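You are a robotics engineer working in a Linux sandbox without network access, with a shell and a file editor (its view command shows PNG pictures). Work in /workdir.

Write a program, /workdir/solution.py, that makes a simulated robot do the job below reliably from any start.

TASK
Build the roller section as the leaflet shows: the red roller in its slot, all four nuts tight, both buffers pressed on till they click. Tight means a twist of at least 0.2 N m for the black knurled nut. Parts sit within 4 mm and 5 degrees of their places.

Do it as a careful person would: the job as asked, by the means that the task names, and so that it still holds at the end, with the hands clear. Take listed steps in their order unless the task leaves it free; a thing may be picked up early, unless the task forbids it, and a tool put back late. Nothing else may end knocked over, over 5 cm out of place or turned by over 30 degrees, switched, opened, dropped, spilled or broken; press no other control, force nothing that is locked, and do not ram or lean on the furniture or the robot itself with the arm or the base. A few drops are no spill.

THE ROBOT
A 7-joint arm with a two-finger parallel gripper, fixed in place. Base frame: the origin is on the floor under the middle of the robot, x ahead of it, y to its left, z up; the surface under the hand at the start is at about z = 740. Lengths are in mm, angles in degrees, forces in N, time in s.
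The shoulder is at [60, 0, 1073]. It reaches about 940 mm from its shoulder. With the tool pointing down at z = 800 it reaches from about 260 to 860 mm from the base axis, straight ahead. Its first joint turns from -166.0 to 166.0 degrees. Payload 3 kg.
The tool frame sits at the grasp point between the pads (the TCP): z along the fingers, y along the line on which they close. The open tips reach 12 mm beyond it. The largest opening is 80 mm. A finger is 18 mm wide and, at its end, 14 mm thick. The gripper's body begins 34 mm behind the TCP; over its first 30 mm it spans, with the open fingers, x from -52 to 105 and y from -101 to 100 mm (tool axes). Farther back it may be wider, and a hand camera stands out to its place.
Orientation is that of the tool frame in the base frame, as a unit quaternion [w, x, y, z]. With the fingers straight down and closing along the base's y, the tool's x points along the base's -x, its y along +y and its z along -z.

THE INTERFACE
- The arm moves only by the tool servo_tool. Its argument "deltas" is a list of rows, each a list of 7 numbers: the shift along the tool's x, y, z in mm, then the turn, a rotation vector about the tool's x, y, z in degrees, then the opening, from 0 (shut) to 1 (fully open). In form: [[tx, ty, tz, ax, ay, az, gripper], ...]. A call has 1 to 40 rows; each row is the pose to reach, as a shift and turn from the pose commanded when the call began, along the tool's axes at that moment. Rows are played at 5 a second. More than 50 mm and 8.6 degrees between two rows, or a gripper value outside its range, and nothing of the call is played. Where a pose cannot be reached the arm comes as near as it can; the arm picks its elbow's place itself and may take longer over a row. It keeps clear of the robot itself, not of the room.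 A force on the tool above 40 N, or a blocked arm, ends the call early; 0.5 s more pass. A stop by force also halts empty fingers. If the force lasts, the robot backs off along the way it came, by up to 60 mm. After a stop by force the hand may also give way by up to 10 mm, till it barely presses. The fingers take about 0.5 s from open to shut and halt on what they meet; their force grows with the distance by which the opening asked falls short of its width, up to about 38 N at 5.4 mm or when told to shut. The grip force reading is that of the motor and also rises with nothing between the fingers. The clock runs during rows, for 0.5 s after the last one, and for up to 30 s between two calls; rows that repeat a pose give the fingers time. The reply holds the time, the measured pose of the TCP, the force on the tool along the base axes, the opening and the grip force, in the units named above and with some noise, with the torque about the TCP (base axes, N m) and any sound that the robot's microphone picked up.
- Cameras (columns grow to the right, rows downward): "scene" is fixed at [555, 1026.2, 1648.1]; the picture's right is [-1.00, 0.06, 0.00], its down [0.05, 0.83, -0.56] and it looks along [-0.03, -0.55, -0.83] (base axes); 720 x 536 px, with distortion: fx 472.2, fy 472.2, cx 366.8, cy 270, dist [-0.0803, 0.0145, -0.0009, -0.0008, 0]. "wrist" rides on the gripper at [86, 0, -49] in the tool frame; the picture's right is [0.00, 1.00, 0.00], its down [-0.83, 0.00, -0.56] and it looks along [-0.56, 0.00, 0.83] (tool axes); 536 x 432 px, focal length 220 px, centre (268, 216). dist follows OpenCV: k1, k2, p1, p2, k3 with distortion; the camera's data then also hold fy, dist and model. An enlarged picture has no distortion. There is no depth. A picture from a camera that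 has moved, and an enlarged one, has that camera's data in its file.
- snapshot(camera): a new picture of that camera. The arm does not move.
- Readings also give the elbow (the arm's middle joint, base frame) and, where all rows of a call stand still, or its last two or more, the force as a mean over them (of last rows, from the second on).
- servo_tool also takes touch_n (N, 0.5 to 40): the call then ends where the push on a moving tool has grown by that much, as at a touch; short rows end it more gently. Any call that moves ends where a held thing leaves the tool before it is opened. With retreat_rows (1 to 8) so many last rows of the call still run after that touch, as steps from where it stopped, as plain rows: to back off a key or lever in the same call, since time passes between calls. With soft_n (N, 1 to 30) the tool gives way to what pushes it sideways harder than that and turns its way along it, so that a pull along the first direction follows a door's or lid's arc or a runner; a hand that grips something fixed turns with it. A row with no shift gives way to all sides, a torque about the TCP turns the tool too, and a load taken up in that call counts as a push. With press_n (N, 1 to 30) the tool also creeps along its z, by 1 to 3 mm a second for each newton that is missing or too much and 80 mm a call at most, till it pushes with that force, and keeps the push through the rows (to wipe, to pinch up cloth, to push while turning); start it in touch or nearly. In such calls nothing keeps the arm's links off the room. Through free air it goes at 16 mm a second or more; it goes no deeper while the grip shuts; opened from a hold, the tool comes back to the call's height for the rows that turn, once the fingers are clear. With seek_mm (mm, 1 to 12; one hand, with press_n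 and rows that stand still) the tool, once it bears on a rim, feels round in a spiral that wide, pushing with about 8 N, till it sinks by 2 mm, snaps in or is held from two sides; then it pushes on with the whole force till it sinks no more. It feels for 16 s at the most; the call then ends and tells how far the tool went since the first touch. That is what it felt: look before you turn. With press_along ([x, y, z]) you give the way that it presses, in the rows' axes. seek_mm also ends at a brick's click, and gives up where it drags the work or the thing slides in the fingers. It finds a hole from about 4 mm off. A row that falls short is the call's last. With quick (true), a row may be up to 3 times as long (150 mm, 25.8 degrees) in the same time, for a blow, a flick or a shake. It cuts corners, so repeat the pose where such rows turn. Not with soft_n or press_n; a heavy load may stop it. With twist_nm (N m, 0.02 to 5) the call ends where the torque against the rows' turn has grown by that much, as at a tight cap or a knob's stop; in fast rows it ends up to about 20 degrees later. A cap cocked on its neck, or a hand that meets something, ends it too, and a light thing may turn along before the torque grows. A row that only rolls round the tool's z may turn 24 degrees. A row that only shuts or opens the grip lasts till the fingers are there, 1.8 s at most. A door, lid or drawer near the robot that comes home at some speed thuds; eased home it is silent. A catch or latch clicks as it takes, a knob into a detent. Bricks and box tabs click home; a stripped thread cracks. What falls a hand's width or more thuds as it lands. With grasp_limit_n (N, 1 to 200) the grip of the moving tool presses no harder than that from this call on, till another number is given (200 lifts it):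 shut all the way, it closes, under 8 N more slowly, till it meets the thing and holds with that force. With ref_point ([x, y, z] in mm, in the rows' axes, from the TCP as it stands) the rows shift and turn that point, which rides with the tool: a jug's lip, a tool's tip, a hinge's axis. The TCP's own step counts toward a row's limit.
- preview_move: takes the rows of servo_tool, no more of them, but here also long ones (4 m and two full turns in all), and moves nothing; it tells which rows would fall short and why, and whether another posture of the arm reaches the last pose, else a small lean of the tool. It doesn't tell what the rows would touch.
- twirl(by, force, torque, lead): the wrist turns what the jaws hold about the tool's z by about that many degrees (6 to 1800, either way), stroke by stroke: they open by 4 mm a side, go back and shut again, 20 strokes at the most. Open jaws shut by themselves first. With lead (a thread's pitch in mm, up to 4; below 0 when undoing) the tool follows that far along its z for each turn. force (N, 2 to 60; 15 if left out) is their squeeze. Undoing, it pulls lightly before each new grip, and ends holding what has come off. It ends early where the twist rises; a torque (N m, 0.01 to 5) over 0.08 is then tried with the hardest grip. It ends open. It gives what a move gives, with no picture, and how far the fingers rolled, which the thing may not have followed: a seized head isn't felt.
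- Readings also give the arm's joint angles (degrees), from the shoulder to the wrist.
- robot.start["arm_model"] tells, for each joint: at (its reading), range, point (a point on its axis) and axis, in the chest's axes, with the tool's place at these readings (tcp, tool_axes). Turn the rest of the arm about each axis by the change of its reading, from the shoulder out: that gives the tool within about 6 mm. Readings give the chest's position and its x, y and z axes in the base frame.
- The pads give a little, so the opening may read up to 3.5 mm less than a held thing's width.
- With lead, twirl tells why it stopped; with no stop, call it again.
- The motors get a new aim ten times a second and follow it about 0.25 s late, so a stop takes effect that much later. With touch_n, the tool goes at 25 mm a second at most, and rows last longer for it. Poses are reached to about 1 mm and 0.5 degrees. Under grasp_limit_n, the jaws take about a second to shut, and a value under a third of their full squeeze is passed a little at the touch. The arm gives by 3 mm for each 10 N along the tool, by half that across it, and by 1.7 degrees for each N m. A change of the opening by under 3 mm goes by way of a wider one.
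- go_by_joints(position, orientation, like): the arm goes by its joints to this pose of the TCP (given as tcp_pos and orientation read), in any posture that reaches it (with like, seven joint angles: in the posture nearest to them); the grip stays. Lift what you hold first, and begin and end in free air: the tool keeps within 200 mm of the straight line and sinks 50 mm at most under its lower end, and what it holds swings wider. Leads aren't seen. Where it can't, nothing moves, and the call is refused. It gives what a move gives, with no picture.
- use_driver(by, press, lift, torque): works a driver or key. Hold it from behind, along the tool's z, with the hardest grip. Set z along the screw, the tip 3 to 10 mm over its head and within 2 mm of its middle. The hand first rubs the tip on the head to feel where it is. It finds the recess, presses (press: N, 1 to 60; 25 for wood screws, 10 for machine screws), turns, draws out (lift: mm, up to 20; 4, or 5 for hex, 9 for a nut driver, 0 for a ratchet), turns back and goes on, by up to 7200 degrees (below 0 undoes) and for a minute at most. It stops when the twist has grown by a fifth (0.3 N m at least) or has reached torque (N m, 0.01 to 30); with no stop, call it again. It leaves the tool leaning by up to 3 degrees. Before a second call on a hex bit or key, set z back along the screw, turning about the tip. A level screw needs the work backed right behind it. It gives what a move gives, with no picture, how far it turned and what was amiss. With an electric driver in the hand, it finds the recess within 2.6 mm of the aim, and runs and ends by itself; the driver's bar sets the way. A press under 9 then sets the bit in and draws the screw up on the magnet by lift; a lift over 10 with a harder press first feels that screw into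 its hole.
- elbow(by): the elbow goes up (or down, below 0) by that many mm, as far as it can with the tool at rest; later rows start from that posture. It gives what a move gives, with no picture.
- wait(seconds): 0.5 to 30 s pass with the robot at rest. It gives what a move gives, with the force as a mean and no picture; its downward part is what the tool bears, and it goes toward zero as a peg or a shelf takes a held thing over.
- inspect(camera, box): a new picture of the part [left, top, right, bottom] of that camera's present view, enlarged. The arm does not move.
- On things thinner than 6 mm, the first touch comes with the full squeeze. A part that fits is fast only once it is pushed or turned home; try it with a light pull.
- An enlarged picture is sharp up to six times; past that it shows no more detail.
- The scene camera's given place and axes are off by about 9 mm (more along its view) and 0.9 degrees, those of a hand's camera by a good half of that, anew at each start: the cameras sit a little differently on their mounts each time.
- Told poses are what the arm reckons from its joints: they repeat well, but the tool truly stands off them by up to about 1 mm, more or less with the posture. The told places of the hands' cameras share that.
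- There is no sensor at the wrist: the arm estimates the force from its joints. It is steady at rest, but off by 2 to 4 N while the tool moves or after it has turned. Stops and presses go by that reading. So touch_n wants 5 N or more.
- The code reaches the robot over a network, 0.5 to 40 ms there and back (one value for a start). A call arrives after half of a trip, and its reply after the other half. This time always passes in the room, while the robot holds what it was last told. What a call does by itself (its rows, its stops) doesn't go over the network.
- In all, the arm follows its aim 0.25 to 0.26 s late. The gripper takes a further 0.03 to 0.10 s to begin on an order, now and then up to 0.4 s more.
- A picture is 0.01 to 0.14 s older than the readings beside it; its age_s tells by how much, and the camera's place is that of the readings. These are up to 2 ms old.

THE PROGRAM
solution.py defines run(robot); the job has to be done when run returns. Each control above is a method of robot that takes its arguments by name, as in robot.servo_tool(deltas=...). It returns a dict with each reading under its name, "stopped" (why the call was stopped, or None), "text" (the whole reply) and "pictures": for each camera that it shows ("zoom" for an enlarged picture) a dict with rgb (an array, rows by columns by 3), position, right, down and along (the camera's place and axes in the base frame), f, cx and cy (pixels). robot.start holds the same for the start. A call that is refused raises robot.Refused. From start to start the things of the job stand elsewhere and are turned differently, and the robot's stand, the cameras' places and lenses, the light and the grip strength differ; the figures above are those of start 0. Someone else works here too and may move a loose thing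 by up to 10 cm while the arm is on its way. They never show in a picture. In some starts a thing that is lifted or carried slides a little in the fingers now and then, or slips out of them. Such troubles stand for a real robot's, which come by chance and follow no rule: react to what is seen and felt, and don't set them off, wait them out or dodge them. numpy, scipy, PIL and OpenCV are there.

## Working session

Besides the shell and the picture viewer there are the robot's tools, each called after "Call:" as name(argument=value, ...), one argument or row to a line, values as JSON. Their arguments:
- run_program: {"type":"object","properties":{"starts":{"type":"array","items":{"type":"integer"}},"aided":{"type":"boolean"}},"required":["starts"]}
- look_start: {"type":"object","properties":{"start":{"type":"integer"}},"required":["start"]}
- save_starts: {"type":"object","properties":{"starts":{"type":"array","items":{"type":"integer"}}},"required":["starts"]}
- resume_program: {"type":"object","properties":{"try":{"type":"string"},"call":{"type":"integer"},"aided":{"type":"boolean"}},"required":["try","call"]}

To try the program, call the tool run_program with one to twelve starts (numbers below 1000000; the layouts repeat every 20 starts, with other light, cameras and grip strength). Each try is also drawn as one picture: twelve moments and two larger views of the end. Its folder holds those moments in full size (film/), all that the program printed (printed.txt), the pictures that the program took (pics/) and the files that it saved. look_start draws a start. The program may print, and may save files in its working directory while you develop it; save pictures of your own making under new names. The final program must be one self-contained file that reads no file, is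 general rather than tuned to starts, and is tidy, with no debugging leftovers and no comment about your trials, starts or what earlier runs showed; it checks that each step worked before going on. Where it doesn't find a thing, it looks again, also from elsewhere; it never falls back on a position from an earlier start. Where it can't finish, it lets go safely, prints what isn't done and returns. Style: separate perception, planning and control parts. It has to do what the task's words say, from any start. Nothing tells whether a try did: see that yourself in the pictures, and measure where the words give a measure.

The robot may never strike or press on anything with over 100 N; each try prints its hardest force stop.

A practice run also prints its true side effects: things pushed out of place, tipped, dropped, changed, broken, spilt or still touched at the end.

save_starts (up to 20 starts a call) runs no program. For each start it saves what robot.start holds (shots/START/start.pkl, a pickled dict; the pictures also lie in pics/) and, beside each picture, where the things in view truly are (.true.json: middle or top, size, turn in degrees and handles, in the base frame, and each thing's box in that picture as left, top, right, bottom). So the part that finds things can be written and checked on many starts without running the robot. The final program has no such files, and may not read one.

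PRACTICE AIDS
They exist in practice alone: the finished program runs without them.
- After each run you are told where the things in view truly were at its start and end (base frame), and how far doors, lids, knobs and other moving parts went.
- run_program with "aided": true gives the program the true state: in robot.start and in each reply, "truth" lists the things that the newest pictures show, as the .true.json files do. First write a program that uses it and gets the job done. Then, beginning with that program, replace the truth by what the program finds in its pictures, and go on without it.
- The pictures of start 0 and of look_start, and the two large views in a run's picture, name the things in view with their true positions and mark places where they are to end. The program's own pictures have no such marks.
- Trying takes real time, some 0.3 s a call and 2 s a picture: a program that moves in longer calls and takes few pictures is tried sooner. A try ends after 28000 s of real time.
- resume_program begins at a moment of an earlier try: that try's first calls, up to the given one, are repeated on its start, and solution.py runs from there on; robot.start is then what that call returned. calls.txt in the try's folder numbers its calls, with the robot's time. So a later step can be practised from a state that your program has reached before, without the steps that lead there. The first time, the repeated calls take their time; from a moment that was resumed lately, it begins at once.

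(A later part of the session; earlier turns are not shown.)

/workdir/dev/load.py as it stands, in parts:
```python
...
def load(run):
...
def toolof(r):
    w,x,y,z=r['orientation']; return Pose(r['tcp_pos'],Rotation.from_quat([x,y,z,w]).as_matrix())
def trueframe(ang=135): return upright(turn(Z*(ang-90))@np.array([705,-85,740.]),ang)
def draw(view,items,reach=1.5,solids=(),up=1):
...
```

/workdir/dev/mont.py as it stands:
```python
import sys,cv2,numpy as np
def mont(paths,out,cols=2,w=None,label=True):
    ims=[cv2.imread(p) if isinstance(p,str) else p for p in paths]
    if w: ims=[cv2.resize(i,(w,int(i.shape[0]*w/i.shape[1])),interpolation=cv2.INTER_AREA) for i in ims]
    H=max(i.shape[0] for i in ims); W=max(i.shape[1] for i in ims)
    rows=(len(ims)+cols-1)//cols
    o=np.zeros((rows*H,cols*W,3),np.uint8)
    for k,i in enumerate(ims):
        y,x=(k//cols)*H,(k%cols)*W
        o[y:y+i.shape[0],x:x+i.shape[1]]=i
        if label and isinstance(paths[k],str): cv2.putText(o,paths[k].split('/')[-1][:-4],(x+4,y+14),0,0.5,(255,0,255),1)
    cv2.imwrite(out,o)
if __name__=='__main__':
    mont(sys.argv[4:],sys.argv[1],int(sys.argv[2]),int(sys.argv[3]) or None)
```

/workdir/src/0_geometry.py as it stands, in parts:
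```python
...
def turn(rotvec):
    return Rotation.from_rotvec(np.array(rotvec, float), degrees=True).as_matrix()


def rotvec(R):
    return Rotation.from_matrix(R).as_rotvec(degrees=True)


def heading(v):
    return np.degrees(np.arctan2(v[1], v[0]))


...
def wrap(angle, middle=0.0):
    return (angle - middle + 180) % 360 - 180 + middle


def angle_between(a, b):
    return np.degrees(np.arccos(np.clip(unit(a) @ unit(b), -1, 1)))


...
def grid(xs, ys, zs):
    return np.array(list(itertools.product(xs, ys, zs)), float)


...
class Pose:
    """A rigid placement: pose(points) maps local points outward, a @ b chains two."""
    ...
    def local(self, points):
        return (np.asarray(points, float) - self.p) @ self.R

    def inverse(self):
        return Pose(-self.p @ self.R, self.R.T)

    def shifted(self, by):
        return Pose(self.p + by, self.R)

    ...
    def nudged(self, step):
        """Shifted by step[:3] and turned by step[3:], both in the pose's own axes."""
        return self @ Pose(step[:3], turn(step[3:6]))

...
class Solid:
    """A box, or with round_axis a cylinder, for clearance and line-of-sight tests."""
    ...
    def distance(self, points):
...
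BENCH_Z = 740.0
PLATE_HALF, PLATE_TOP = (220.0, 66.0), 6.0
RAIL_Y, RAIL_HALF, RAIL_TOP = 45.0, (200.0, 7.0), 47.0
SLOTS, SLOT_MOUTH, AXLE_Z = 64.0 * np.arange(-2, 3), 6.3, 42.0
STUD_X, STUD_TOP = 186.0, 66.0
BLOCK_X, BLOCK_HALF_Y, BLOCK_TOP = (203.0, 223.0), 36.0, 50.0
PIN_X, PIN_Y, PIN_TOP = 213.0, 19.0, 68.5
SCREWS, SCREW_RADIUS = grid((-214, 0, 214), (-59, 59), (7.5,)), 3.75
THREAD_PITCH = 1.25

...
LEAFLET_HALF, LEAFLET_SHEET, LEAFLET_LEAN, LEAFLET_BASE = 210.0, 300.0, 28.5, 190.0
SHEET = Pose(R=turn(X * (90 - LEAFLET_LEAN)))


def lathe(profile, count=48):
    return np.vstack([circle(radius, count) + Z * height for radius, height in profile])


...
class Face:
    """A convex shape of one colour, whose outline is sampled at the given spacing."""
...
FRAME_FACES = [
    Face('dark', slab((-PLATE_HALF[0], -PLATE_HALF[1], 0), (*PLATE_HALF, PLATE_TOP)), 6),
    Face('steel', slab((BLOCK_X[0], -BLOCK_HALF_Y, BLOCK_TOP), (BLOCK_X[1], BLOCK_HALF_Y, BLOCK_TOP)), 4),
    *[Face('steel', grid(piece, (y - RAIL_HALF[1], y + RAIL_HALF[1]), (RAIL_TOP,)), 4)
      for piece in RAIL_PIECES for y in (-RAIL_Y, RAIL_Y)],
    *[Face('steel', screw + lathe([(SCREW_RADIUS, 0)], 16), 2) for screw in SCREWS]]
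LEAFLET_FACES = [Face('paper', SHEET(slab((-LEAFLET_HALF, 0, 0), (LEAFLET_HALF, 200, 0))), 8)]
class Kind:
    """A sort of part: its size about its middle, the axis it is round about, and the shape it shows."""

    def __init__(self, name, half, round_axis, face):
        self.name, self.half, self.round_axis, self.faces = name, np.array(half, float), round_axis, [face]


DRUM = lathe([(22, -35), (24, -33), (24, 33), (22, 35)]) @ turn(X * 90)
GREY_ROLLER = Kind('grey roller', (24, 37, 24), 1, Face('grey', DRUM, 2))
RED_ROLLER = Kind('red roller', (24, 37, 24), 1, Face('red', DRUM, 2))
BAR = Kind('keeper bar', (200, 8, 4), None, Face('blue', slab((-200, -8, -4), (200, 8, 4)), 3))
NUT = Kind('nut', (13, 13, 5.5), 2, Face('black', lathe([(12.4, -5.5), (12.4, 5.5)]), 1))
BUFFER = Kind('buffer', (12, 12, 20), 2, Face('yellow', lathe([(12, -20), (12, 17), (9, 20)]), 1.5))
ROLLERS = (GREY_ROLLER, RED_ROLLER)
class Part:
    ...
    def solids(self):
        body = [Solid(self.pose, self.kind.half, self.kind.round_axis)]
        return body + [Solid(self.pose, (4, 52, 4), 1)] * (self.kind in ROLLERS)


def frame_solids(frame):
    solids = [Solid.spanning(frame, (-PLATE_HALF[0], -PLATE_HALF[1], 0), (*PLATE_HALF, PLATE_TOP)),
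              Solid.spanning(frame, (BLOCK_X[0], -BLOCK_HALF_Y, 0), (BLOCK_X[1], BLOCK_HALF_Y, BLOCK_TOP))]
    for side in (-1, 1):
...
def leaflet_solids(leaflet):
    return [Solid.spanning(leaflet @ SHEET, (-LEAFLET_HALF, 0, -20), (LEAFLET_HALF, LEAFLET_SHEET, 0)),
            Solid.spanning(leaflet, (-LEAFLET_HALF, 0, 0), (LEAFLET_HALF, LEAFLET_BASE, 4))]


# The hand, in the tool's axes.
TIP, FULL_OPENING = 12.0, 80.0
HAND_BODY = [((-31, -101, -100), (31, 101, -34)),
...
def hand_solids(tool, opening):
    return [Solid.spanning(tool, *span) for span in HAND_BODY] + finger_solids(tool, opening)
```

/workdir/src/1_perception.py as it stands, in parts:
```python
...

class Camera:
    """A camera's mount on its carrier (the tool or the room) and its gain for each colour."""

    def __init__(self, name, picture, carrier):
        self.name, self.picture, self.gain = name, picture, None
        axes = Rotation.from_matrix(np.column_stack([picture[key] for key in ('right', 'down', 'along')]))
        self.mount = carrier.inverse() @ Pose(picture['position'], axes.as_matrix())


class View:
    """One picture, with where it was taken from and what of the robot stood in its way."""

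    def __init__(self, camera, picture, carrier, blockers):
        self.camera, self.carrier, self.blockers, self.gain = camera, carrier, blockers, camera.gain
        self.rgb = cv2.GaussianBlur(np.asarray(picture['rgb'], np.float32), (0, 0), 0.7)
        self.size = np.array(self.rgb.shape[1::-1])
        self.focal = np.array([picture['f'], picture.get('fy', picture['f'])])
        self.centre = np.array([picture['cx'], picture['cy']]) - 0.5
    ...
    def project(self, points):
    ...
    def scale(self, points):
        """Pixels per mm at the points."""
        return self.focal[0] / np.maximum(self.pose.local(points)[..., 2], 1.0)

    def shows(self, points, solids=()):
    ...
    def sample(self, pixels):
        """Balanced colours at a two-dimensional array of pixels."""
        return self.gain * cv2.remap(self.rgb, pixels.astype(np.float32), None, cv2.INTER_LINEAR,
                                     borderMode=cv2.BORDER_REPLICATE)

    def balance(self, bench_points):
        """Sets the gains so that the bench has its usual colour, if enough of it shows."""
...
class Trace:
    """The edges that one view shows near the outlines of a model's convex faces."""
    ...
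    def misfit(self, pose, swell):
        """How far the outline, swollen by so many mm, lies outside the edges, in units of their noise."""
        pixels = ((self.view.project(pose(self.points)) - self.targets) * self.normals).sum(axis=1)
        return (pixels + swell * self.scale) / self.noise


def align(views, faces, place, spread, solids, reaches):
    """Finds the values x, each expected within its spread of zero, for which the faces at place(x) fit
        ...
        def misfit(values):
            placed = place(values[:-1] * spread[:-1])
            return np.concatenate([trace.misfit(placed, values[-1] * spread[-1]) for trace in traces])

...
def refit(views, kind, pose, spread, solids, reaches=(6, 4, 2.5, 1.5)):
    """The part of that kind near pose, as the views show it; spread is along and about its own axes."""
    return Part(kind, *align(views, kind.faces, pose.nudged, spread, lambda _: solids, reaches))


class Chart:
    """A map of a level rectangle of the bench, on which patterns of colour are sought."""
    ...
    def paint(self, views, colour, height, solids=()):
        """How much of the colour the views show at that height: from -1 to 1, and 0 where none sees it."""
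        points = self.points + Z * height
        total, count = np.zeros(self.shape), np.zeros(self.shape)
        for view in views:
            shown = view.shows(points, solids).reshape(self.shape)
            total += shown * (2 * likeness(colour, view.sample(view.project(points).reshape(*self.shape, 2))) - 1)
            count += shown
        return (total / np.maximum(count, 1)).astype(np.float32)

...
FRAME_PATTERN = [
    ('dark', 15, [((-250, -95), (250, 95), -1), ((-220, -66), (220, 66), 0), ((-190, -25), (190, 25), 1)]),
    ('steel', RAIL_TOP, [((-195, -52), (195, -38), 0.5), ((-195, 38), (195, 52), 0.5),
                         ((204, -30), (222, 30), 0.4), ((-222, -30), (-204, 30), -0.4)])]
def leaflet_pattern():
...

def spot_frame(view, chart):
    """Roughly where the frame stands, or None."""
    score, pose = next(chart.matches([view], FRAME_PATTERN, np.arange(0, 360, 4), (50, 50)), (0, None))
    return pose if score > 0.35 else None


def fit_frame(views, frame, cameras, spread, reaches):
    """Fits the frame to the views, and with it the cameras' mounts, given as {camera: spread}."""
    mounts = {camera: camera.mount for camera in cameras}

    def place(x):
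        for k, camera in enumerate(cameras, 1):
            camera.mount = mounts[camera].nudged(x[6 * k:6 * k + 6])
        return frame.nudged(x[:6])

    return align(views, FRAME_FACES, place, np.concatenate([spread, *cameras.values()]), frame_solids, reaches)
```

```bash
cd /workdir && ls -la src dev pics && wc -l src/*
```

```text
dev:
total 19748
drwxr-xr-x 2 agent agent     4096 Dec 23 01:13 .
drwxr-xr-x 8 agent agent     4096 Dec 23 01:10 ..
-rw-r--r-- 1 agent agent 20156219 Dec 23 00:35 C.pkl
-rw-r--r-- 1 agent agent     2715 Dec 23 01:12 c1.py
-rw-r--r-- 1 agent agent     1296 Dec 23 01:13 c2.py
-rw-r--r-- 1 agent agent     2210 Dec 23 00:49 e1.py
-rw-r--r-- 1 agent agent     1599 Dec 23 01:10 e2.py
-rw-r--r-- 1 agent agent     1547 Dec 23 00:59 h1.py
-rw-r--r-- 1 agent agent     3212 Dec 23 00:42 lib0.py
-rw-r--r-- 1 agent agent     2001 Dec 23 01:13 load.py
-rw-r--r-- 1 agent agent      999 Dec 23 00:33 m1.py
-rw-r--r-- 1 agent agent     1796 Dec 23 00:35 m2.py
-rw-r--r-- 1 agent agent      889 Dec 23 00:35 m3.py
-rw-r--r-- 1 agent agent      199 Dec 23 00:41 m4.py
-rw-r--r-- 1 agent agent      744 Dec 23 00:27 mont.py
-rw-r--r-- 1 agent agent     1581 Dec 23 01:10 rec.py
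-rw-r--r-- 1 agent agent     1364 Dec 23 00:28 t1.py

pics:
total 16192
drwxr-xr-x 2 agent agent    4096 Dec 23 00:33 .
drwxr-xr-x 8 agent agent    4096 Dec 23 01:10 ..
-rw-r--r-- 1 agent agent 2257781 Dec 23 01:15 a.png
-rw-r--r-- 1 agent agent 3179212 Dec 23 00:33 b.png
-rw-r--r-- 1 agent agent 3267824 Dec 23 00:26 m0.png
-rw-r--r-- 1 agent agent 3279293 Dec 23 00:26 m12.png
-rw-r--r-- 1 agent agent 1191163 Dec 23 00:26 m18.png
-rw-r--r-- 1 agent agent 3384117 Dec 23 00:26 m6.png

src:
total 44
drwxr-xr-x 2 agent agent  4096 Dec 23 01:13 .
drwxr-xr-x 8 agent agent  4096 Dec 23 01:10 ..
-rw-r--r-- 1 agent agent  9275 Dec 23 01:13 0_geometry.py
-rw-r--r-- 1 agent agent 13647 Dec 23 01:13 1_perception.py
-rw-r--r-- 1 agent agent  2366 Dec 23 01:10 2_planning.py
-rw-r--r-- 1 agent agent  1468 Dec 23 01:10 3_control.py
  252 src/0_geometry.py
  258 src/1_perception.py
   49 src/2_planning.py
   37 src/3_control.py
  596 total
```

View /workdir/pics/a.png

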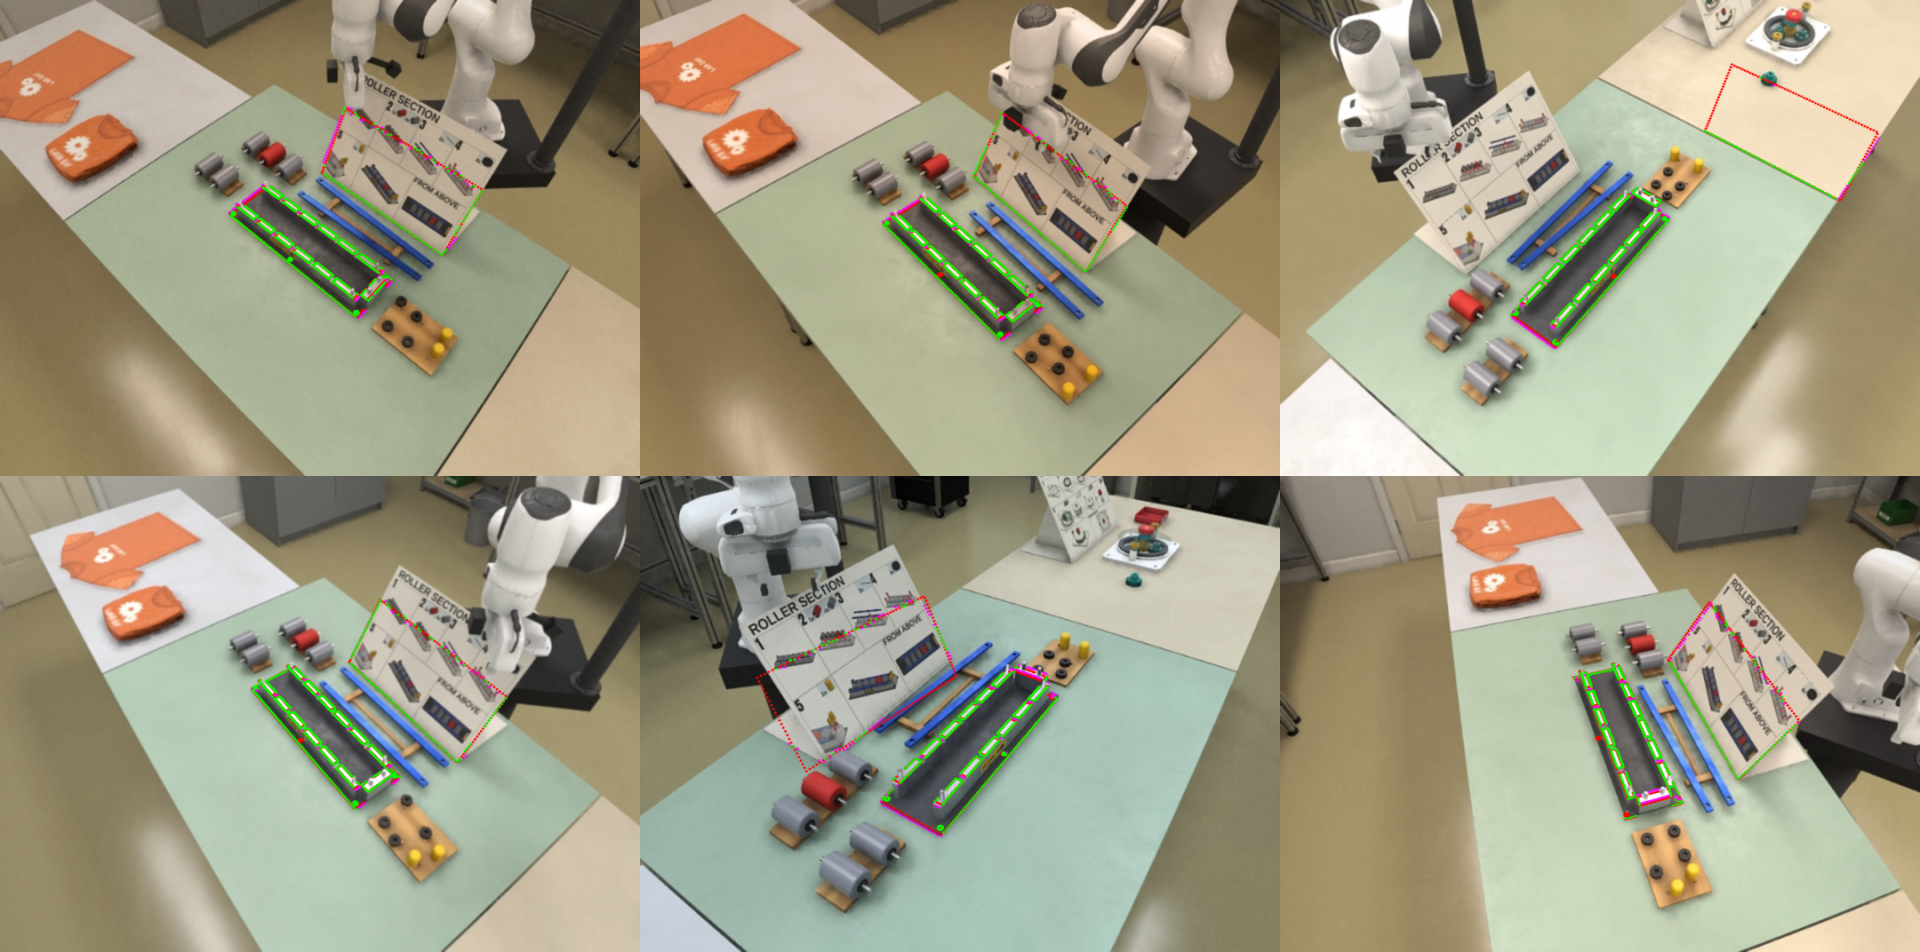

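```bash
cd /workdir && cat >> dev/load.py <<'E'
def views_of(log,F=None):
    "list of (call index, View, reply with readings)"
    st=log[0][2]; tool=toolof(st)
    cams={'scene':Camera('scene',st['pictures']['scene'],Pose()),'wrist':Camera('wrist',st['pictures']['wrist'],tool)}
    out=[]; last=st
    for i,(n,kw,r) in enumerate(log):
        if 'tcp_pos' in r: last=r; tool=toolof(r)
        if n in('snapshot','inspect'):
            cam=cams[kw['camera']]; pic=list(r['pictures'].values())[0]
            hs=hand_solids(tool,last['gripper_width'])
            v=View(cam,pic,tool if cam.name=='wrist' else Pose(), [hs[0]]+hs[-6:] if cam.name=='wrist' else hs)
            v.file=os.path.basename(pic['file']); v.zoom=n=='inspect'; v.truth=r.get('truth'); v.i=i
            if n=='snapshot' and F is not None: v.balance(F(grid(np.arange(-450,450,20),np.arange(-140,200,20),[0])))
            out.append(v)
    return cams,out
E
cat > dev/c3.py <<'E'
from load import *
import time
from mont import mont
res={}
for run in ['009_start12','009_start13','009_start18','009_start19']:
    log=load(run); F=trueframe(); cams,V=views_of(log,F)
    cr=[np.abs(np.array(log[i][2]['tcp_pos'])-log[i-1][2]['tcp_pos']).max() for i in range(2,len(log)) if log[i][0]=='snapshot' and log[i-1][0]=='servo_tool']
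    print(run,'creep',np.array(cr),'told mount',cams['wrist'].mount.p)
    W=[v for v in V if v.camera.name=='wrist'][:12]; S=[v for v in V if v.camera.name=='scene'][:4]
    t=time.time()
    m0=cams['wrist'].mount
    P,sup=fit_frame(W,F.nudged([3,-3,0,0,0,.5]),{cams['wrist']:(4,4,4,.5,.5,.5)},(10,10,1,.1,.1,2),(10,7,4,2.5,1.5,1.5))
    d=m0.inverse()@cams['wrist'].mount
    print(' frame',F.local(P.p),rotvec(F.R.T@P.R),'sup %.2f'%sup,'mount',cams['wrist'].mount.p,rotvec(d.R),'t %.1f'%(time.time()-t))
    for v in W:
        Q,s=fit_frame([v],P,{},(2,2,.01,.01,.01,1),(2,1.5)); print('   ',v.file,P.local(Q.p)[:2],'%.2f'%rotvec(P.R.T@Q.R)[2],'%.2f'%s,end='')
    print()
    for v in W:
        if not v.zoom: continue
        for fi,f in enumerate(FRAME_FACES):
            t=Trace(v,P,[f],frame_solids(P),4 if fi<2 else 1.5)
            if not len(t.points): continue
            e=-t.misfit(P,0)*t.noise/t.scale; c=f.corners.mean(0); h=np.ptp(f.corners,axis=0)/2
            for p,k,nn in zip(t.points,e,t.normals):
                # mm along the model's outward direction
                q=(p-c)[:2]/h[:2]; ax=int(abs(q[1])>abs(q[0])); d=np.zeros(3); d[ax]=np.sign(q[ax])
                g=(v.project(P(p+d*.1))-v.project(P(p)))@nn*10/v.scale(P(p))
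                if g<.4: continue
                name=['plate','block'][fi] if fi<2 else ('railend' if fi in(2,3,12,13) and ax==0 and abs(p[0])>190 else 'rail') if fi<14 else 'screw%+d%+d'%(np.sign(c[0]),np.sign(c[1]))
                res.setdefault((name,'xy'[ax],int(d[ax]*(np.sign(c[1]) if name=='rail' and ax==1 else 1)),'top' if p[2]>3 else 'bot'),[]).append(k/g)
    if run=='009_start13': mont([draw(v,[(P,FRAME_FACES)],1.5,frame_solids(P)) for v in W if v.zoom][1:5],'../pics/a.png',2,900)
for k in sorted(res): print(k,len(res[k]),np.percentile(res[k],[25,50,75]))
E
cd dev && python3 c3.py
```

```text
Traceback (most recent call last):
  File "/workdir/dev/c3.py", line 7, in <module>
    cr=[np.abs(np.array(log[i][2]['tcp_pos'])-log[i-1][2]['tcp_pos']).max() for i in range(2,len(log)) if log[i][0]=='snapshot' and log[i-1][0]=='servo_tool']
                        ~~~~~~~~~^^^^^^^^^^^
KeyError: 'tcp_pos'
```

View /workdir/pics/a.png

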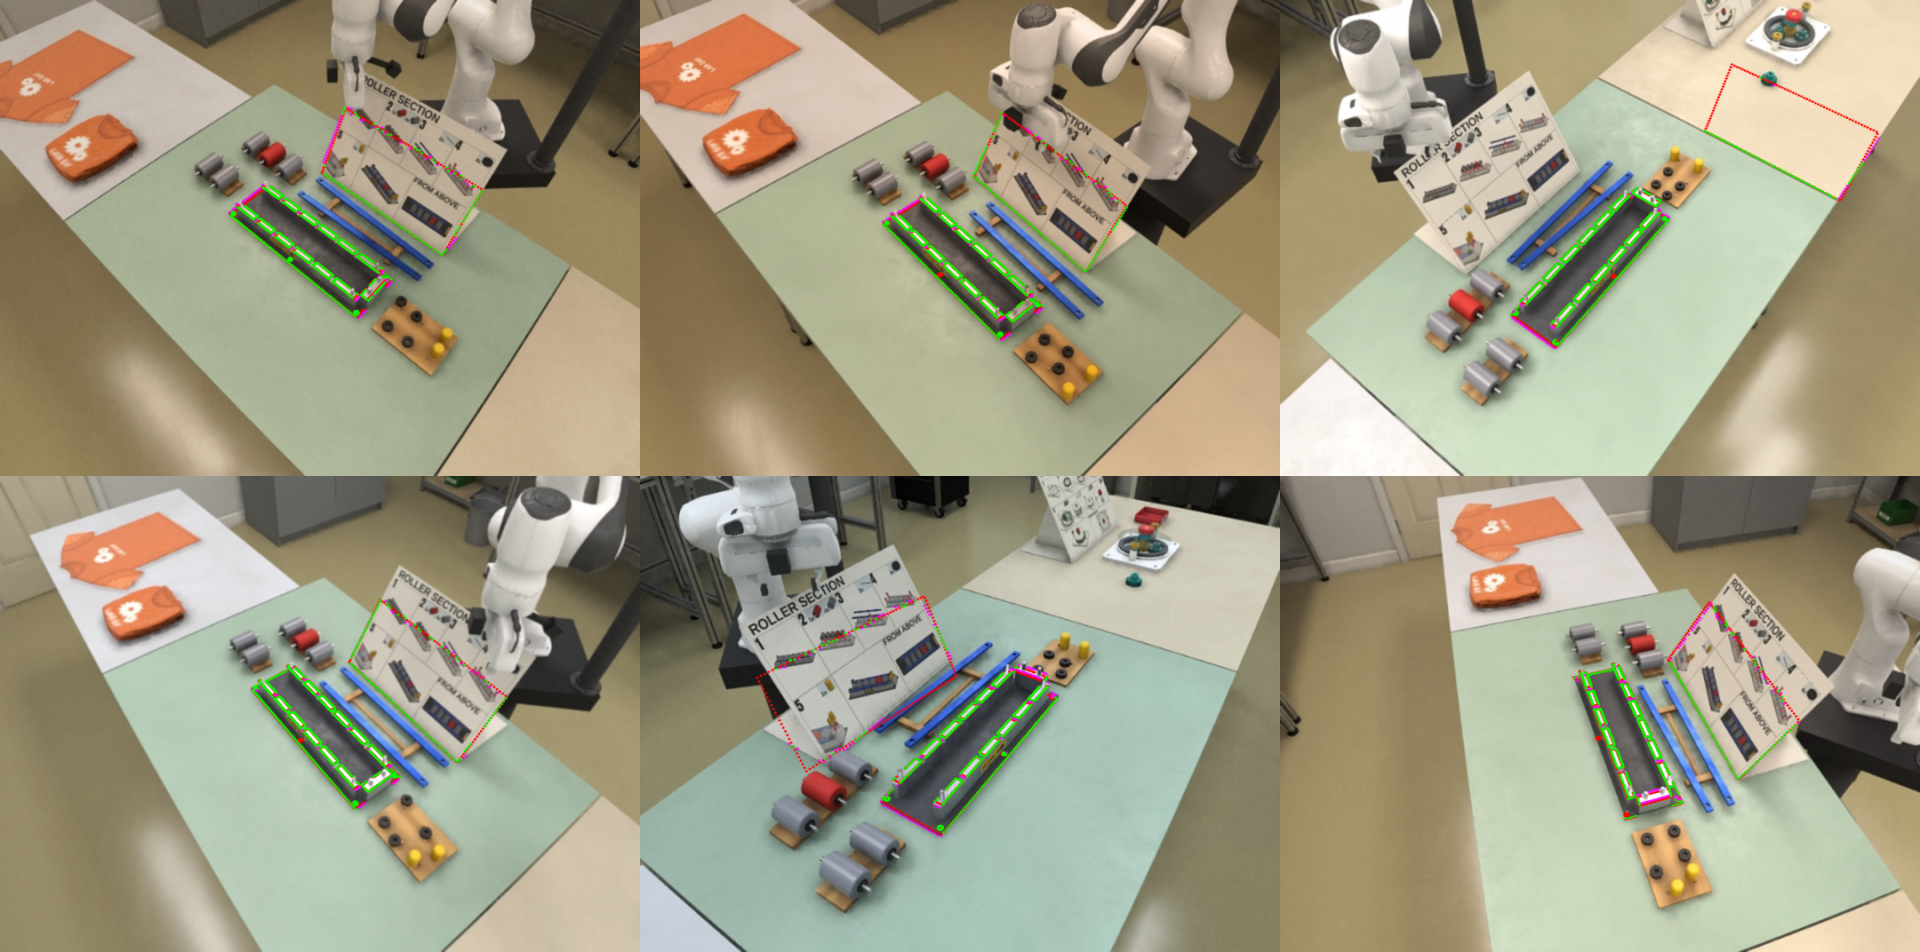

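```bash
cd /workdir/dev && python3 - <<'E'
s=open('c3.py').read()
a=s.index("    cr=["); b=s.index("    print(run,'creep'")
s=s[:a]+"""    cr=[]
    for v in V:
        if v.camera.name=='wrist' and not v.zoom:
            c=Camera('w',list(log[v.i][2]['pictures'].values())[0],v.carrier); print('  told-vs-tool',v.carrier(c.mount.p)-v.carrier((86,0,-49.5)),rotvec(cams['wrist'].mount.R.T@c.mount.R))
"""+s[b:]
open('c3.py','w').write(s)
E
python3 c3.py
```

```text
  told-vs-tool [1.08 0.72 0.03] [-0.12 -0.1  -0.1 ]
  told-vs-tool [0.86 0.38 0.  ] [-0.09 -0.1  -0.02]
  told-vs-tool [ 1.32  0.38 -0.1 ] [-0.16 -0.13 -0.06]
  told-vs-tool [ 1.19  0.81 -0.05] [-0.15 -0.04 -0.06]
  told-vs-tool [ 1.08  0.74 -0.1 ] [-0.07  0.   -0.  ]
  told-vs-tool [1.08 0.74 0.  ] [-0.06  0.01 -0.04]
  told-vs-tool [ 0.92  0.56 -0.11] [-0.22 -0.01  0.01]
  told-vs-tool [ 1.11  0.7  -0.08] [-0.06 -0.12 -0.06]
  told-vs-tool [ 0.89  0.49 -0.13] [-0.18 -0.14  0.  ]
  told-vs-tool [1.22 0.59 0.17] [-0.09 -0.08 -0.08]
009_start12 creep [] told mount [ 84.8    0.5  -49.47]
 frame [-0.39 -1.18  0.19] [-0.11 -0.05 -0.02] sup 0.91 mount [ 90.59  -0.49 -55.27] [0.63 0.2  0.01] t 0.4
    005_wrist.png [-0.16 -0.09] -0.07 0.96    006_zoom.png [-0.   -0.16] -0.13 0.01    008_wrist.png [0.02 0.39] 0.05 0.93    011_wrist.png [ 0.51 -0.05] 0.01 0.92    017_wrist.png [0.27 0.26] -0.06 0.99    018_zoom.png [0.36 0.32] -0.08 0.94    021_wrist.png [ 0.02 -0.06] -0.01 0.93    022_zoom.png [ 0.13 -0.03] -0.02 0.81    024_wrist.png [-0.06  0.01] -0.04 0.91    025_zoom.png [-0.12  0.02] -0.02 0.84    028_wrist.png [-0.33 -0.16] -0.00 0.88    029_zoom.png [-0.38 -0.17] -0.01 0.85
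  told-vs-tool [-2.01  0.84  0.23] [-0.06 -0.01 -0.16]
  told-vs-tool [-1.76  1.1   0.39] [-0.03  0.04 -0.04]
  told-vs-tool [-1.88  0.89  0.12] [-0.12  0.04 -0.01]
  told-vs-tool [-1.83  1.22  0.11] [-0.08  0.01 -0.08]
  told-vs-tool [-1.86  1.03  0.07] [-0.14  0.04 -0.01]
  told-vs-tool [-1.79  1.02 -0.17] [-0.08  0.02 -0.11]
  told-vs-tool [-1.75  0.86  0.12] [-0.02 -0.05 -0.03]
  told-vs-tool [-1.61  0.73  0.22] [-0.1   0.09 -0.02]
  told-vs-tool [-1.76  1.06  0.27] [-0.1  -0.03  0.04]
  told-vs-tool [-1.54  0.52  0.19] [-0.15  0.06  0.01]
009_start13 creep [] told mount [ 87.7   1.  -49.6]
 frame [-0.04  0.14 -0.48] [-0.01  0.05 -0.01] sup 0.88 mount [ 86.85  -1.76 -55.37] [ 0.13  0.22 -0.26] t 0.4
    005_wrist.png [-0.23  0.11] -0.09 0.96    006_zoom.png [0. 0.] 0.00 0.00    008_wrist.png [ 0.32 -0.08] 0.10 0.85    011_wrist.png [ 0.67 -0.68] 0.09 0.92    017_wrist.png [-0.39  0.02] -0.04 0.94    018_zoom.png [-0.17  0.05] -0.04 0.93    021_wrist.png [-0.29  0.04] -0.01 0.90    022_zoom.png [-0.34  0.07] 0.01 0.77    024_wrist.png [-0.04 -0.17] -0.05 0.91    025_zoom.png [-0.03 -0.13] -0.03 0.74    028_wrist.png [0.34 0.19] 0.04 0.78    029_zoom.png [0.22 0.15] 0.02 0.86
  told-vs-tool [-0.77 -1.47 -0.08] [-0.18 -0.14  0.02]
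  told-vs-tool [-0.86 -1.61  0.19] [-0.2  -0.03 -0.06]
  told-vs-tool [-0.69 -1.38 -0.14] [-0.26 -0.08 -0.08]
  told-vs-tool [-0.86 -1.38 -0.08] [-0.22 -0.02  0.03]
  told-vs-tool [-0.99 -1.34 -0.13] [-0.13  0.01 -0.01]
  told-vs-tool [-0.89 -1.34  0.07] [-0.13  0.03 -0.05]
  told-vs-tool [-0.81 -1.4   0.02] [-0.21 -0.05  0.02]
  told-vs-tool [-0.91 -1.7  -0.18] [-0.22 -0.05  0.04]
  told-vs-tool [-0.67 -1.43 -0.02] [-0.16  0.02  0.  ]
  told-vs-tool [-0.67 -1.33 -0.12] [-0.17  0.01  0.  ]
009_start18 creep [] told mount [ 86.7   -1.1  -49.57]
 frame [-0.24 -0.17  0.61] [-0.06  0.01 -0.06] sup 0.85 mount [ 90.19  -0.89 -40.05] [-0.19 -0.02 -0.43] t 0.4
    005_wrist.png [0.08 0.11] 0.06 0.95    006_zoom.png [-0.    0.14] 0.08 0.02    008_wrist.png [-0.23 -0.39] 0.03 0.84    011_wrist.png [ 0.07 -0.08] -0.01 0.92    017_wrist.png [ 0.03 -0.25] 0.04 0.87    018_zoom.png [ 0.26 -0.26] 0.07 0.94    021_wrist.png [-0.22  0.05] -0.00 0.92    022_zoom.png [-0.1   0.13] -0.01 0.75    024_wrist.png [ 0.1  -0.18] -0.03 0.90    025_zoom.png [ 0.05 -0.13] -0.03 0.73    028_wrist.png [-0.06  0.19] 0.02 0.73    029_zoom.png [-0.12  0.23] 0.02 0.85
  told-vs-tool [-0.41  1.53  0.06] [-0.05 -0.12 -0.09]
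  told-vs-tool [-0.55  1.74  0.11] [-0.1  -0.13 -0.19]
  told-vs-tool [-0.34  1.77  0.13] [ 0.08 -0.19 -0.14]
  told-vs-tool [-0.26  2.18  0.46] [-0.02 -0.07 -0.14]
  told-vs-tool [-0.26  1.9   0.18] [-0.02 -0.08 -0.12]
  told-vs-tool [-0.48  2.05  0.43] [ 0.06 -0.09 -0.04]
  told-vs-tool [-0.3   2.39  0.24] [-0.04 -0.03 -0.09]
  told-vs-tool [ 0.01  2.   -0.06] [-0.06  0.02 -0.12]
  told-vs-tool [-0.3   1.83  0.05] [-0.12 -0.12 -0.12]
  told-vs-tool [-0.3   1.76  0.29] [-0.1  -0.03 -0.01]
009_start19 creep [] told mount [ 86.4    2.07 -49.5 ]
 frame [ 1.3  -0.56 -0.08] [-0.12 -0.01  0.15] sup 0.88 mount [ 91.41   4.88 -50.07] [ 0.11  0.18 -0.14] t 0.4
    005_wrist.png [ 0.44 -0.53] 0.03 0.95    006_zoom.png [0. 0.] 0.00 0.00    008_wrist.png [-0.29 -0.18] -0.00 0.86    011_wrist.png [0.23 0.14] 0.02 0.94    017_wrist.png [-0.01  0.11] -0.01 0.91    018_zoom.png [0.13 0.15] -0.06 0.93    021_wrist.png [0.1  0.06] -0.05 0.92    022_zoom.png [0.21 0.09] -0.04 0.78    024_wrist.png [-0.2   0.08] 0.03 0.90    025_zoom.png [-0.3   0.08] 0.03 0.85    028_wrist.png [-0.06  0.05] 0.01 0.81    029_zoom.png [ 0.02 -0.12] -0.03 0.91
('block', 'x', -1, 'top') 144 [-1.03 -0.84 -0.64]
('block', 'x', 1, 'top') 81 [1.52 1.81 2.22]
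('block', 'y', -1, 'top') 40 [-0.52 -0.45 -0.24]
('block', 'y', 1, 'top') 40 [-0.61 -0.51 -0.48]
('plate', 'x', -1, 'top') 5 [1.66 3.89 4.45]
('plate', 'x', 1, 'top') 5 [4.38 4.39 4.42]
('plate', 'y', -1, 'top') 189 [-0.34 -0.17 -0.07]
('plate', 'y', 1, 'top') 274 [-0.21 -0.14 -0.07]
('rail', 'x', -1, 'top') 137 [-0.12  0.01  0.17]
('rail', 'x', 1, 'top') 118 [-0.26 -0.05  0.01]
('rail', 'y', -1, 'top') 798 [-0.06  0.02  0.09]
('rail', 'y', 1, 'top') 711 [-0.02  0.07  0.17]
('railend', 'x', -1, 'top') 9 [0.11 0.31 0.54]
('railend', 'x', 1, 'top') 4 [-0.29 -0.    0.18]
('screw+1+1', 'x', -1, 'top') 12 [-0.4  -0.24  0.05]
('screw+1+1', 'x', 1, 'top') 12 [-0.11  0.05  0.2 ]
('screw+1+1', 'y', -1, 'top') 12 [-0.28 -0.22 -0.13]
('screw+1+1', 'y', 1, 'top') 12 [-0.11 -0.04  0.02]
('screw+1-1', 'x', -1, 'top') 11 [-0.95 -0.65 -0.37]
('screw+1-1', 'x', 1, 'top') 12 [-0.06  0.17  0.4 ]
('screw+1-1', 'y', -1, 'top') 12 [0.26 0.4  0.43]
('screw+1-1', 'y', 1, 'top') 4 [-0.38 -0.34 -0.29]
('screw-1+1', 'x', -1, 'top') 24 [-0.11  0.13  0.29]
('screw-1+1', 'x', 1, 'top') 24 [-0.48 -0.23 -0.09]
('screw-1+1', 'y', -1, 'top') 24 [-0.36 -0.24 -0.07]
('screw-1+1', 'y', 1, 'top') 22 [-0.17 -0.01  0.21]
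('screw-1-1', 'x', -1, 'top') 24 [-0.12  0.02  0.3 ]
('screw-1-1', 'x', 1, 'top') 24 [-0.86 -0.27 -0.16]
('screw-1-1', 'y', -1, 'top') 24 [0.07 0.34 0.52]
('screw-1-1', 'y', 1, 'top') 24 [-0.55 -0.43 -0.26]
```

```bash
cd /workdir && python3 - <<'E'
p='src/0_geometry.py'; s=open(p).read()
s=s.replace("PLATE_HALF, PLATE_TOP = (220.0, 66.0), 6.0","PLATE_HALF, PLATE_TOP = (225.0, 66.0), 6.0")
s=s.replace("BLOCK_X, BLOCK_HALF_Y, BLOCK_TOP = (203.0, 223.0), 36.0, 50.0","BLOCK_X, BLOCK_HALF_Y, BLOCK_TOP = (204.0, 224.5), 35.5, 50.0")
s=s.replace("SCREWS, SCREW_RADIUS = grid((-214, 0, 214), (-59, 59), (7.5,)), 3.75\n","")
s=s.replace("""-RAIL_Y, RAIL_Y)],
    *[Face('steel', screw + lathe([(SCREW_RADIUS, 0)], 16), 2) for screw in SCREWS]]""","""-RAIL_Y, RAIL_Y)]]""")
open(p,'w').write(s)
E
cd dev && cat > c4.py <<'E'
from load import *
res={}
for run in ['009_start12','009_start13','009_start18','009_start19']:
  for mode in (0,1):
    log=load(run); F=trueframe(); cams,V=views_of(log,F)
    W=[v for v in V if v.camera.name=='wrist'][:12]; W=[v for v in W if v.file!='006_zoom.png']
    if mode:
        st=log[0][2]; T0=toolof(st); nom=Pose((86,0,-49.5),cams['wrist'].mount.R); off=T0(cams['wrist'].mount.p)-T0(nom.p)
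        for v in W:
            c=Camera('w',list(log[v.i][2]['pictures'].values())[0],Pose()).mount
            v.carrier=c.shifted(-off)@nom.inverse()
    m0=cams['wrist'].mount
    P,sup=fit_frame(W,F.nudged([3,-3,0,0,0,.5]),{cams['wrist']:(5,5,7,.6,.6,.6)},(10,10,.5,.05,.05,2),(10,7,4,2.5,1.5,1.5))
    d=m0.inverse()@cams['wrist'].mount
    E=[]
    for v in W:
        Q,s=fit_frame([v],P,{},(2,2,.01,.01,.01,1),(2,1.5)); E.append([*P.local(Q.p)[:2],rotvec(P.R.T@Q.R)[2]])
    print(run,mode,' frame',F.local(P.p),rotvec(F.R.T@P.R),'sup %.2f'%sup,'mount',cams['wrist'].mount.p,rotvec(d.R),'rms',np.sqrt(np.mean(np.square(E),0)).round(3)*[1,1,10])
    for v in W:
        if not v.zoom: continue
        for fi,f in enumerate(FRAME_FACES[:2]):
            t=Trace(v,P,[f],frame_solids(P),3)
            if not len(t.points): continue
            e=-t.misfit(P,0)*t.noise/t.scale; c=f.corners.mean(0); h=np.ptp(f.corners,axis=0)/2
            for p,k,nn in zip(t.points,e,t.normals):
                q=(p-c)[:2]/h[:2]; ax=int(abs(q[1])>abs(q[0])); d=np.zeros(3); d[ax]=np.sign(q[ax])
                g=(v.project(P(p+d*.1))-v.project(P(p)))@nn*10/v.scale(P(p))
                if g<.4: continue
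                res.setdefault((['plate','block'][fi],'xy'[ax],int(d[ax]),'top' if p[2]>3 else 'bot',v.file),[]).append(k/g)
for k in sorted(res): print(k,len(res[k]),np.percentile(res[k],[25,50,75]))
E
python3 c4.py
```

```text
009_start12 0  frame [-0.43 -1.17  0.12] [-0.05 -0.04 -0.03] sup 0.95 mount [ 90.42  -0.54 -55.27] [0.67 0.21 0.01] rms [0.29 0.18 0.44]
009_start12 1  frame [ 0.05 -1.1  -0.05] [-0.03 -0.02 -0.08] sup 0.95 mount [ 90.35  -0.49 -55.14] [0.79 0.24 0.06] rms [0.18 0.12 0.18]
009_start13 0  frame [-0.17  0.06 -0.07] [-0.01  0.02 -0.01] sup 0.92 mount [ 86.65  -1.69 -56.11] [ 0.18  0.19 -0.28] rms [0.51 0.24 0.55]
009_start13 1  frame [-0.02  0.08 -0.05] [ 0.01 -0.01 -0.03] sup 0.92 mount [ 86.28  -1.73 -56.27] [ 0.36  0.2  -0.2 ] rms [0.15 0.11 0.37]
009_start18 0  frame [-0.24 -0.18  0.07] [-0.04 -0.   -0.06] sup 0.90 mount [ 90.2   -0.81 -39.67] [-0.19 -0.05 -0.45] rms [0.18 0.22 0.45]
009_start18 1  frame [-0.07  0.19  0.08] [-0.02  0.01 -0.05] sup 0.91 mount [ 89.88  -0.83 -39.89] [ 0.04 -0.01 -0.44] rms [0.21 0.1  0.31]
009_start19 0  frame [ 1.27 -0.56 -0.01] [-0.04 -0.01  0.15] sup 0.92 mount [ 91.08   4.72 -50.33] [ 0.19  0.21 -0.14] rms [0.12 0.18 0.32]
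009_start19 1  frame [ 1.44 -0.41 -0.06] [-0.04 -0.02  0.11] sup 0.92 mount [ 91.06   5.25 -50.01] [ 0.2   0.21 -0.01] rms [0.21 0.14 0.35]
('block', 'x', -1, 'top', '018_zoom.png') 144 [-0.09  0.08  0.18]
('block', 'x', -1, 'top', '022_zoom.png') 144 [-0.    0.11  0.16]
('block', 'x', 1, 'top', '018_zoom.png') 80 [0.77 0.81 0.88]
('block', 'x', 1, 'top', '022_zoom.png') 90 [-0.02  0.06  0.12]
('block', 'y', -1, 'top', '018_zoom.png') 40 [-0.09 -0.02  0.04]
('block', 'y', -1, 'top', '022_zoom.png') 40 [0.04 0.2  0.31]
('block', 'y', 1, 'top', '018_zoom.png') 40 [-0.01  0.04  0.08]
('block', 'y', 1, 'top', '022_zoom.png') 40 [-0.16 -0.05  0.04]
('plate', 'x', -1, 'top', '025_zoom.png') 174 [-0.15 -0.06  0.01]
('plate', 'x', -1, 'top', '029_zoom.png') 176 [0.06 0.11 0.24]
('plate', 'x', 1, 'top', '022_zoom.png') 54 [-0.32 -0.19 -0.06]
('plate', 'y', -1, 'top', '018_zoom.png') 169 [-0.19 -0.1  -0.03]
('plate', 'y', -1, 'top', '022_zoom.png') 16 [-0.28 -0.12 -0.1 ]
('plate', 'y', -1, 'top', '025_zoom.png') 16 [-0.16 -0.11 -0.06]
('plate', 'y', -1, 'top', '029_zoom.png') 198 [-0.24 -0.13  0.03]
('plate', 'y', 1, 'top', '018_zoom.png') 170 [-0.27 -0.22 -0.11]
('plate', 'y', 1, 'top', '022_zoom.png') 96 [-0.15 -0.1  -0.05]
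('plate', 'y', 1, 'top', '025_zoom.png') 100 [-0.11 -0.05  0.02]
('plate', 'y', 1, 'top', '029_zoom.png') 199 [-0.25 -0.15 -0.07]
```

```bash
cd /workdir && python3 - <<'E'
p='src/1_perception.py'; s=open(p).read()
a=s.index("class Camera:"); b=s.index("class View:")
s=s[:a]+'''def told_pose(picture):
    axes = np.column_stack([picture[key] for key in ('right', 'down', 'along')])
    return Pose(picture['position'], Rotation.from_matrix(axes).as_matrix())


class Camera:
    """A camera's lens, its gain for each colour and its mount on what carries it: the tool, or else the room."""

    def __init__(self, name, picture, tool=None):
        self.name, self.picture, self.on_hand, self.gain = name, picture, tool is not None, None
        self.mount = told_pose(picture)
        if self.on_hand:
            self.offset = self.mount.p - tool(HAND_CAMERA)
            self.mount = self.told_mount = Pose(HAND_CAMERA, tool.R.T @ self.mount.R)

    def carrier(self, picture):
        """Where the tool, or the room, stood when the picture was taken."""
        return told_pose(picture).shifted(-self.offset) @ self.told_mount.inverse() if self.on_hand else Pose()


'''+s[b:]
a=s.index("def spot_frame(")
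s=s[:a]+'''def spot_frame(view, chart):
    """Roughly where the frame stands, or None."""
    score, pose = next(chart.matches([view], FRAME_PATTERN, np.arange(0, 360, 4), (50, 50)), (0, None))
    return pose if score > 0.35 else None


def fit_frame(views, frame, cameras, spread, reaches):
    """Fits the frame to the views, and with it the cameras' mounts, given as {camera: spread}."""
    mounts = {camera: camera.mount for camera in cameras}

    def place(x):
        for k, camera in enumerate(cameras, 1):
            camera.mount = mounts[camera].nudged(x[6 * k:6 * k + 6])
        return frame.nudged(x[:6])

    return align(views, FRAME_FACES, place, np.concatenate([spread, *cameras.values()]), frame_solids, reaches)


def find_leaflet(views, chart):
    """The leaflet's stand, from views of its front, or None."""
    for _, pose in itertools.islice(chart.matches(views, leaflet_pattern(), np.arange(0, 360, 3), (100, 100)), 5):
        pose, seen = align(views, LEAFLET_FACES, pose.nudged, (15, 15, 1, 0.3, 0.1, 3), lambda _: (), (20, 12, 6, 3, 2))
        if seen > 0.6 and read_red_slot(views, pose) is not None:
            return pose
    return None


def read_red_slot(views, leaflet):
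    """The slot in which the leaflet's view from above shows the red roller, or None."""
    chart = Chart(leaflet @ SHEET @ Pose(TOP_VIEW_MIDDLE), TOP_VIEW_HALF, 0.5)
    across = chart.pose.local(chart.points)[:, 0]
    bars, red, buffers = (across[chart.paint(views, colour, 0).ravel() > 0] for colour in ('blue', 'red', 'yellow'))
    if len(bars) < 400 or len(red) < 200 or len(buffers) < 30:
        return None
    left, right = np.percentile(bars, [0.5, 99.5])
    middle = (left + right) / 2
    along = (np.median(red) - middle) / (right - left) * 2 * BAR.half[0] * np.sign(np.median(buffers) - middle)
    slot = int(abs(SLOTS - along).argmin())
    return slot if abs(SLOTS[slot] - along) < 20 else None


def find_parts(views, kind, chart, solids):
    """All parts of a kind that the views show on the chart, on the bench's level or on the frame's."""
    seeds = []
    for tipped, rise in itertools.product(kind.attitudes, (7, 52)):
        half = abs(turn(X * tipped) @ kind.half)
        core = np.maximum(half[:2] - 3, 4)
        pattern = [(kind.faces[0].colour, rise + half[2],
                    [(-half[:2] - 11, half[:2] + 11, -0.7), (-half[:2] - 3, half[:2] + 3, 0), (-core, core, 1)])]
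        yaws = [0] if half[0] == half[1] else np.arange(0, 180, 2 if kind is BAR else 15)
        matches = chart.matches(views, pattern, yaws, (2 * half[0] - 8, 2 * half[1] + 2), solids)
        seeds += [(score, pose @ Pose(Z * (rise + half[2]), turn(X * tipped)))
                  for score, pose in itertools.islice(matches, 8) if score > 0.3]
    fits = [refit(views, kind, pose, (6, 6, 6, 4, 4, 6), solids, (12, 8, 5, 3, 2, 1.5)) for _, pose in seeds]
    parts = []
    for part in sorted(fits, key=lambda fit: -fit.seen):
        if part.seen > 0.55 and not any(part.overlaps(other) for other in parts):
            parts.append(part)
    return parts
'''
s=s.replace("points = self.points + Z * height","points = self.points + self.pose.z * height")
open(p,'w').write(s)
p='src/0_geometry.py'; s=open(p).read()
s=s.replace('''    """A sort of part: its size about its middle, the axis it is round about, and the shape it shows."""

    def __init__(self, name, half, round_axis, face):
        self.name, self.half, self.round_axis, self.faces = name, np.array(half, float), round_axis, [face]
''','''    """A sort of part: its size about its middle, the axis it is round about, the shape it shows, and the
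    turns about its x axis in which it can lie."""

    def __init__(self, name, half, round_axis, face, attitudes=(0, 90)):
        self.name, self.half, self.round_axis = name, np.array(half, float), round_axis
        self.faces, self.attitudes = [face], attitudes
''')
s=s.replace("Face('grey', DRUM, 2))","Face('grey', DRUM, 2), (0,))").replace("Face('red', DRUM, 2))","Face('red', DRUM, 2), (0,))")
s=s.replace("""        return body + [Solid(self.pose, (4, 52, 4), 1)] * (self.kind in ROLLERS)
""","""        return body + [Solid(self.pose, (4, 52, 4), 1)] * (self.kind in ROLLERS)

    def overlaps(self, other):
        spine = self.pose(np.linspace(-0.6, 0.6, 7)[:, None] * X * self.kind.half[0])
        return np.mean(other.solids()[0].distance(spine) < 4) > 0.5
""")
s=s.replace("SHEET = Pose(R=turn(X * (90 - LEAFLET_LEAN)))","SHEET = Pose(R=turn(X * (90 - LEAFLET_LEAN)))\nTOP_VIEW_MIDDLE, TOP_VIEW_HALF = (125.0, 65.0, 0.0), (80.0, 45.0)")
s=s.replace("TIP, FULL_OPENING = 12.0, 80.0","TIP, FULL_OPENING, HAND_CAMERA = 12.0, 80.0, (86.0, 0.0, -49.5)")
open(p,'w').write(s)
p='dev/load.py'; s=open(p).read()
s=s.replace("Camera('scene',st['pictures']['scene'],Pose())","Camera('scene',st['pictures']['scene'])").replace("v=View(cam,pic,tool if cam.name=='wrist' else Pose(),","v=View(cam,pic,cam.carrier(pic),")
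s+='''
def calibrated(run):
    log=load(run); F=trueframe(); cams,V=views_of(log,F)
    W=[v for v in V if v.camera.name=='wrist'][:12]; W.pop(1); S=[v for v in V if v.camera.name=='scene'][:4]
    P,sup=fit_frame(W,F.nudged([3,-3,0,0,0,.5]),{cams['wrist']:(5,5,7,.6,.6,.6)},(10,10,.5,.05,.05,2),(10,7,4,2.5,1.5,1.5))
    Q=spot_frame(S[0],Chart(P,(300,300),6)); Q,_=fit_frame(S[:1],Q,{},(15,15,.1,.1,.1,3),(12,8,5,3))
    cams['scene'].mount=P@Q.inverse()@cams['scene'].mount
    _,s2=fit_frame(S,P,{cams['scene']:(10,10,15,1,1,1)},(.01,)*6,(8,5,3,2,1.5))
    return log,cams,V,P,(sup,s2)
'''
open(p,'w').write(s)
E
cd dev && cat > c5.py <<'E'
from load import *
import time
from mont import mont
ims=[]
for run in ['009_start12','009_start13','009_start18','009_start19']:
    log,cams,V,P,sup=calibrated(run); print(run,sup)
    sv=[v for v in V if v.file[:3] in('005','008','011') or (v.i in (4,7,10) and not v.zoom)][:3]; sv=[v for v in V if not v.zoom and v.camera.name=='wrist'][:3]
    zz=[v for v in V if v.zoom][0]; sc=[v for v in V if v.camera.name=='scene'][0]
    truth=log[0][2]['truth']; T=trueframe()
    t=time.time(); L=find_leaflet(sv,Chart(P,(500,500),6)); 
    lt=[T.local(o['centre']) for o in truth if 'leaf' in o['name']]
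    if L is None: print('no leaflet'); continue
    print(' leaflet',P.local(L((0,94,133))),'%.1f'%wrap(heading(L.x)-heading(P.x)),rotvec(P.R.T@L.R),lt,read_red_slot(sv[:1],L),read_red_slot([zz],L),'t %.1f'%(time.time()-t))
    ims.append(draw(sv[0],[(L,LEAFLET_FACES)],3))
    ch=Chart(L@SHEET@Pose(TOP_VIEW_MIDDLE),TOP_VIEW_HALF,.25); im=zz.sample(zz.project(ch.points).reshape(*ch.shape,2)); ims.append(np.clip(np.rot90(im)[...,::-1]*190,0,255).astype(np.uint8))
    ch=Chart(P@Pose((0,60,0)),(540,280),3); sol=leaflet_solids(L)[:1]
    for kind in (GREY_ROLLER,RED_ROLLER,BAR,NUT,BUFFER):
        t=time.time(); ps=find_parts(sv+[sc],kind,ch,sol); print('  ',kind.name,len(ps),'t %.1f'%(time.time()-t),end=': ')
        for p in ps:
            q=P.local(p.pose.p); d=min((q-T.local(o['centre']) for o in truth),key=np.linalg.norm)
            print(d.round(1),'%.2f'%p.seen,'tilt %.0f'%(angle_between(p.pose.z,Z) if kind not in ROLLERS else 90-angle_between(p.pose.y,Z)),end='; ')
        print()
mont(ims,'../pics/a.png',4,480)
E
python3 c5.py
```

```text
009_start12 (np.float64(0.9541160593792173), np.float64(0.9755671902268761))
no leaflet
009_start13 (np.float64(0.9214687751273117), np.float64(0.9712713936430318))
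no leaflet
009_start18 (np.float64(0.9050493962678375), np.float64(0.9807583474816073))
no leaflet
009_start19 (np.float64(0.9193678006964907), np.float64(0.9598136284216657))
no leafletTraceback (most recent call last):
  File "/workdir/dev/c5.py", line 23, in <module>
    mont(ims,'../pics/a.png',4,480)
    ~~~~^^^^^^^^^^^^^^^^^^^^^^^^^^^
  File "/workdir/dev/mont.py", line 5, in mont
    H=max(i.shape[0] for i in ims); W=max(i.shape[1] for i in ims)
ValueError: max() iterable argument is empty
```

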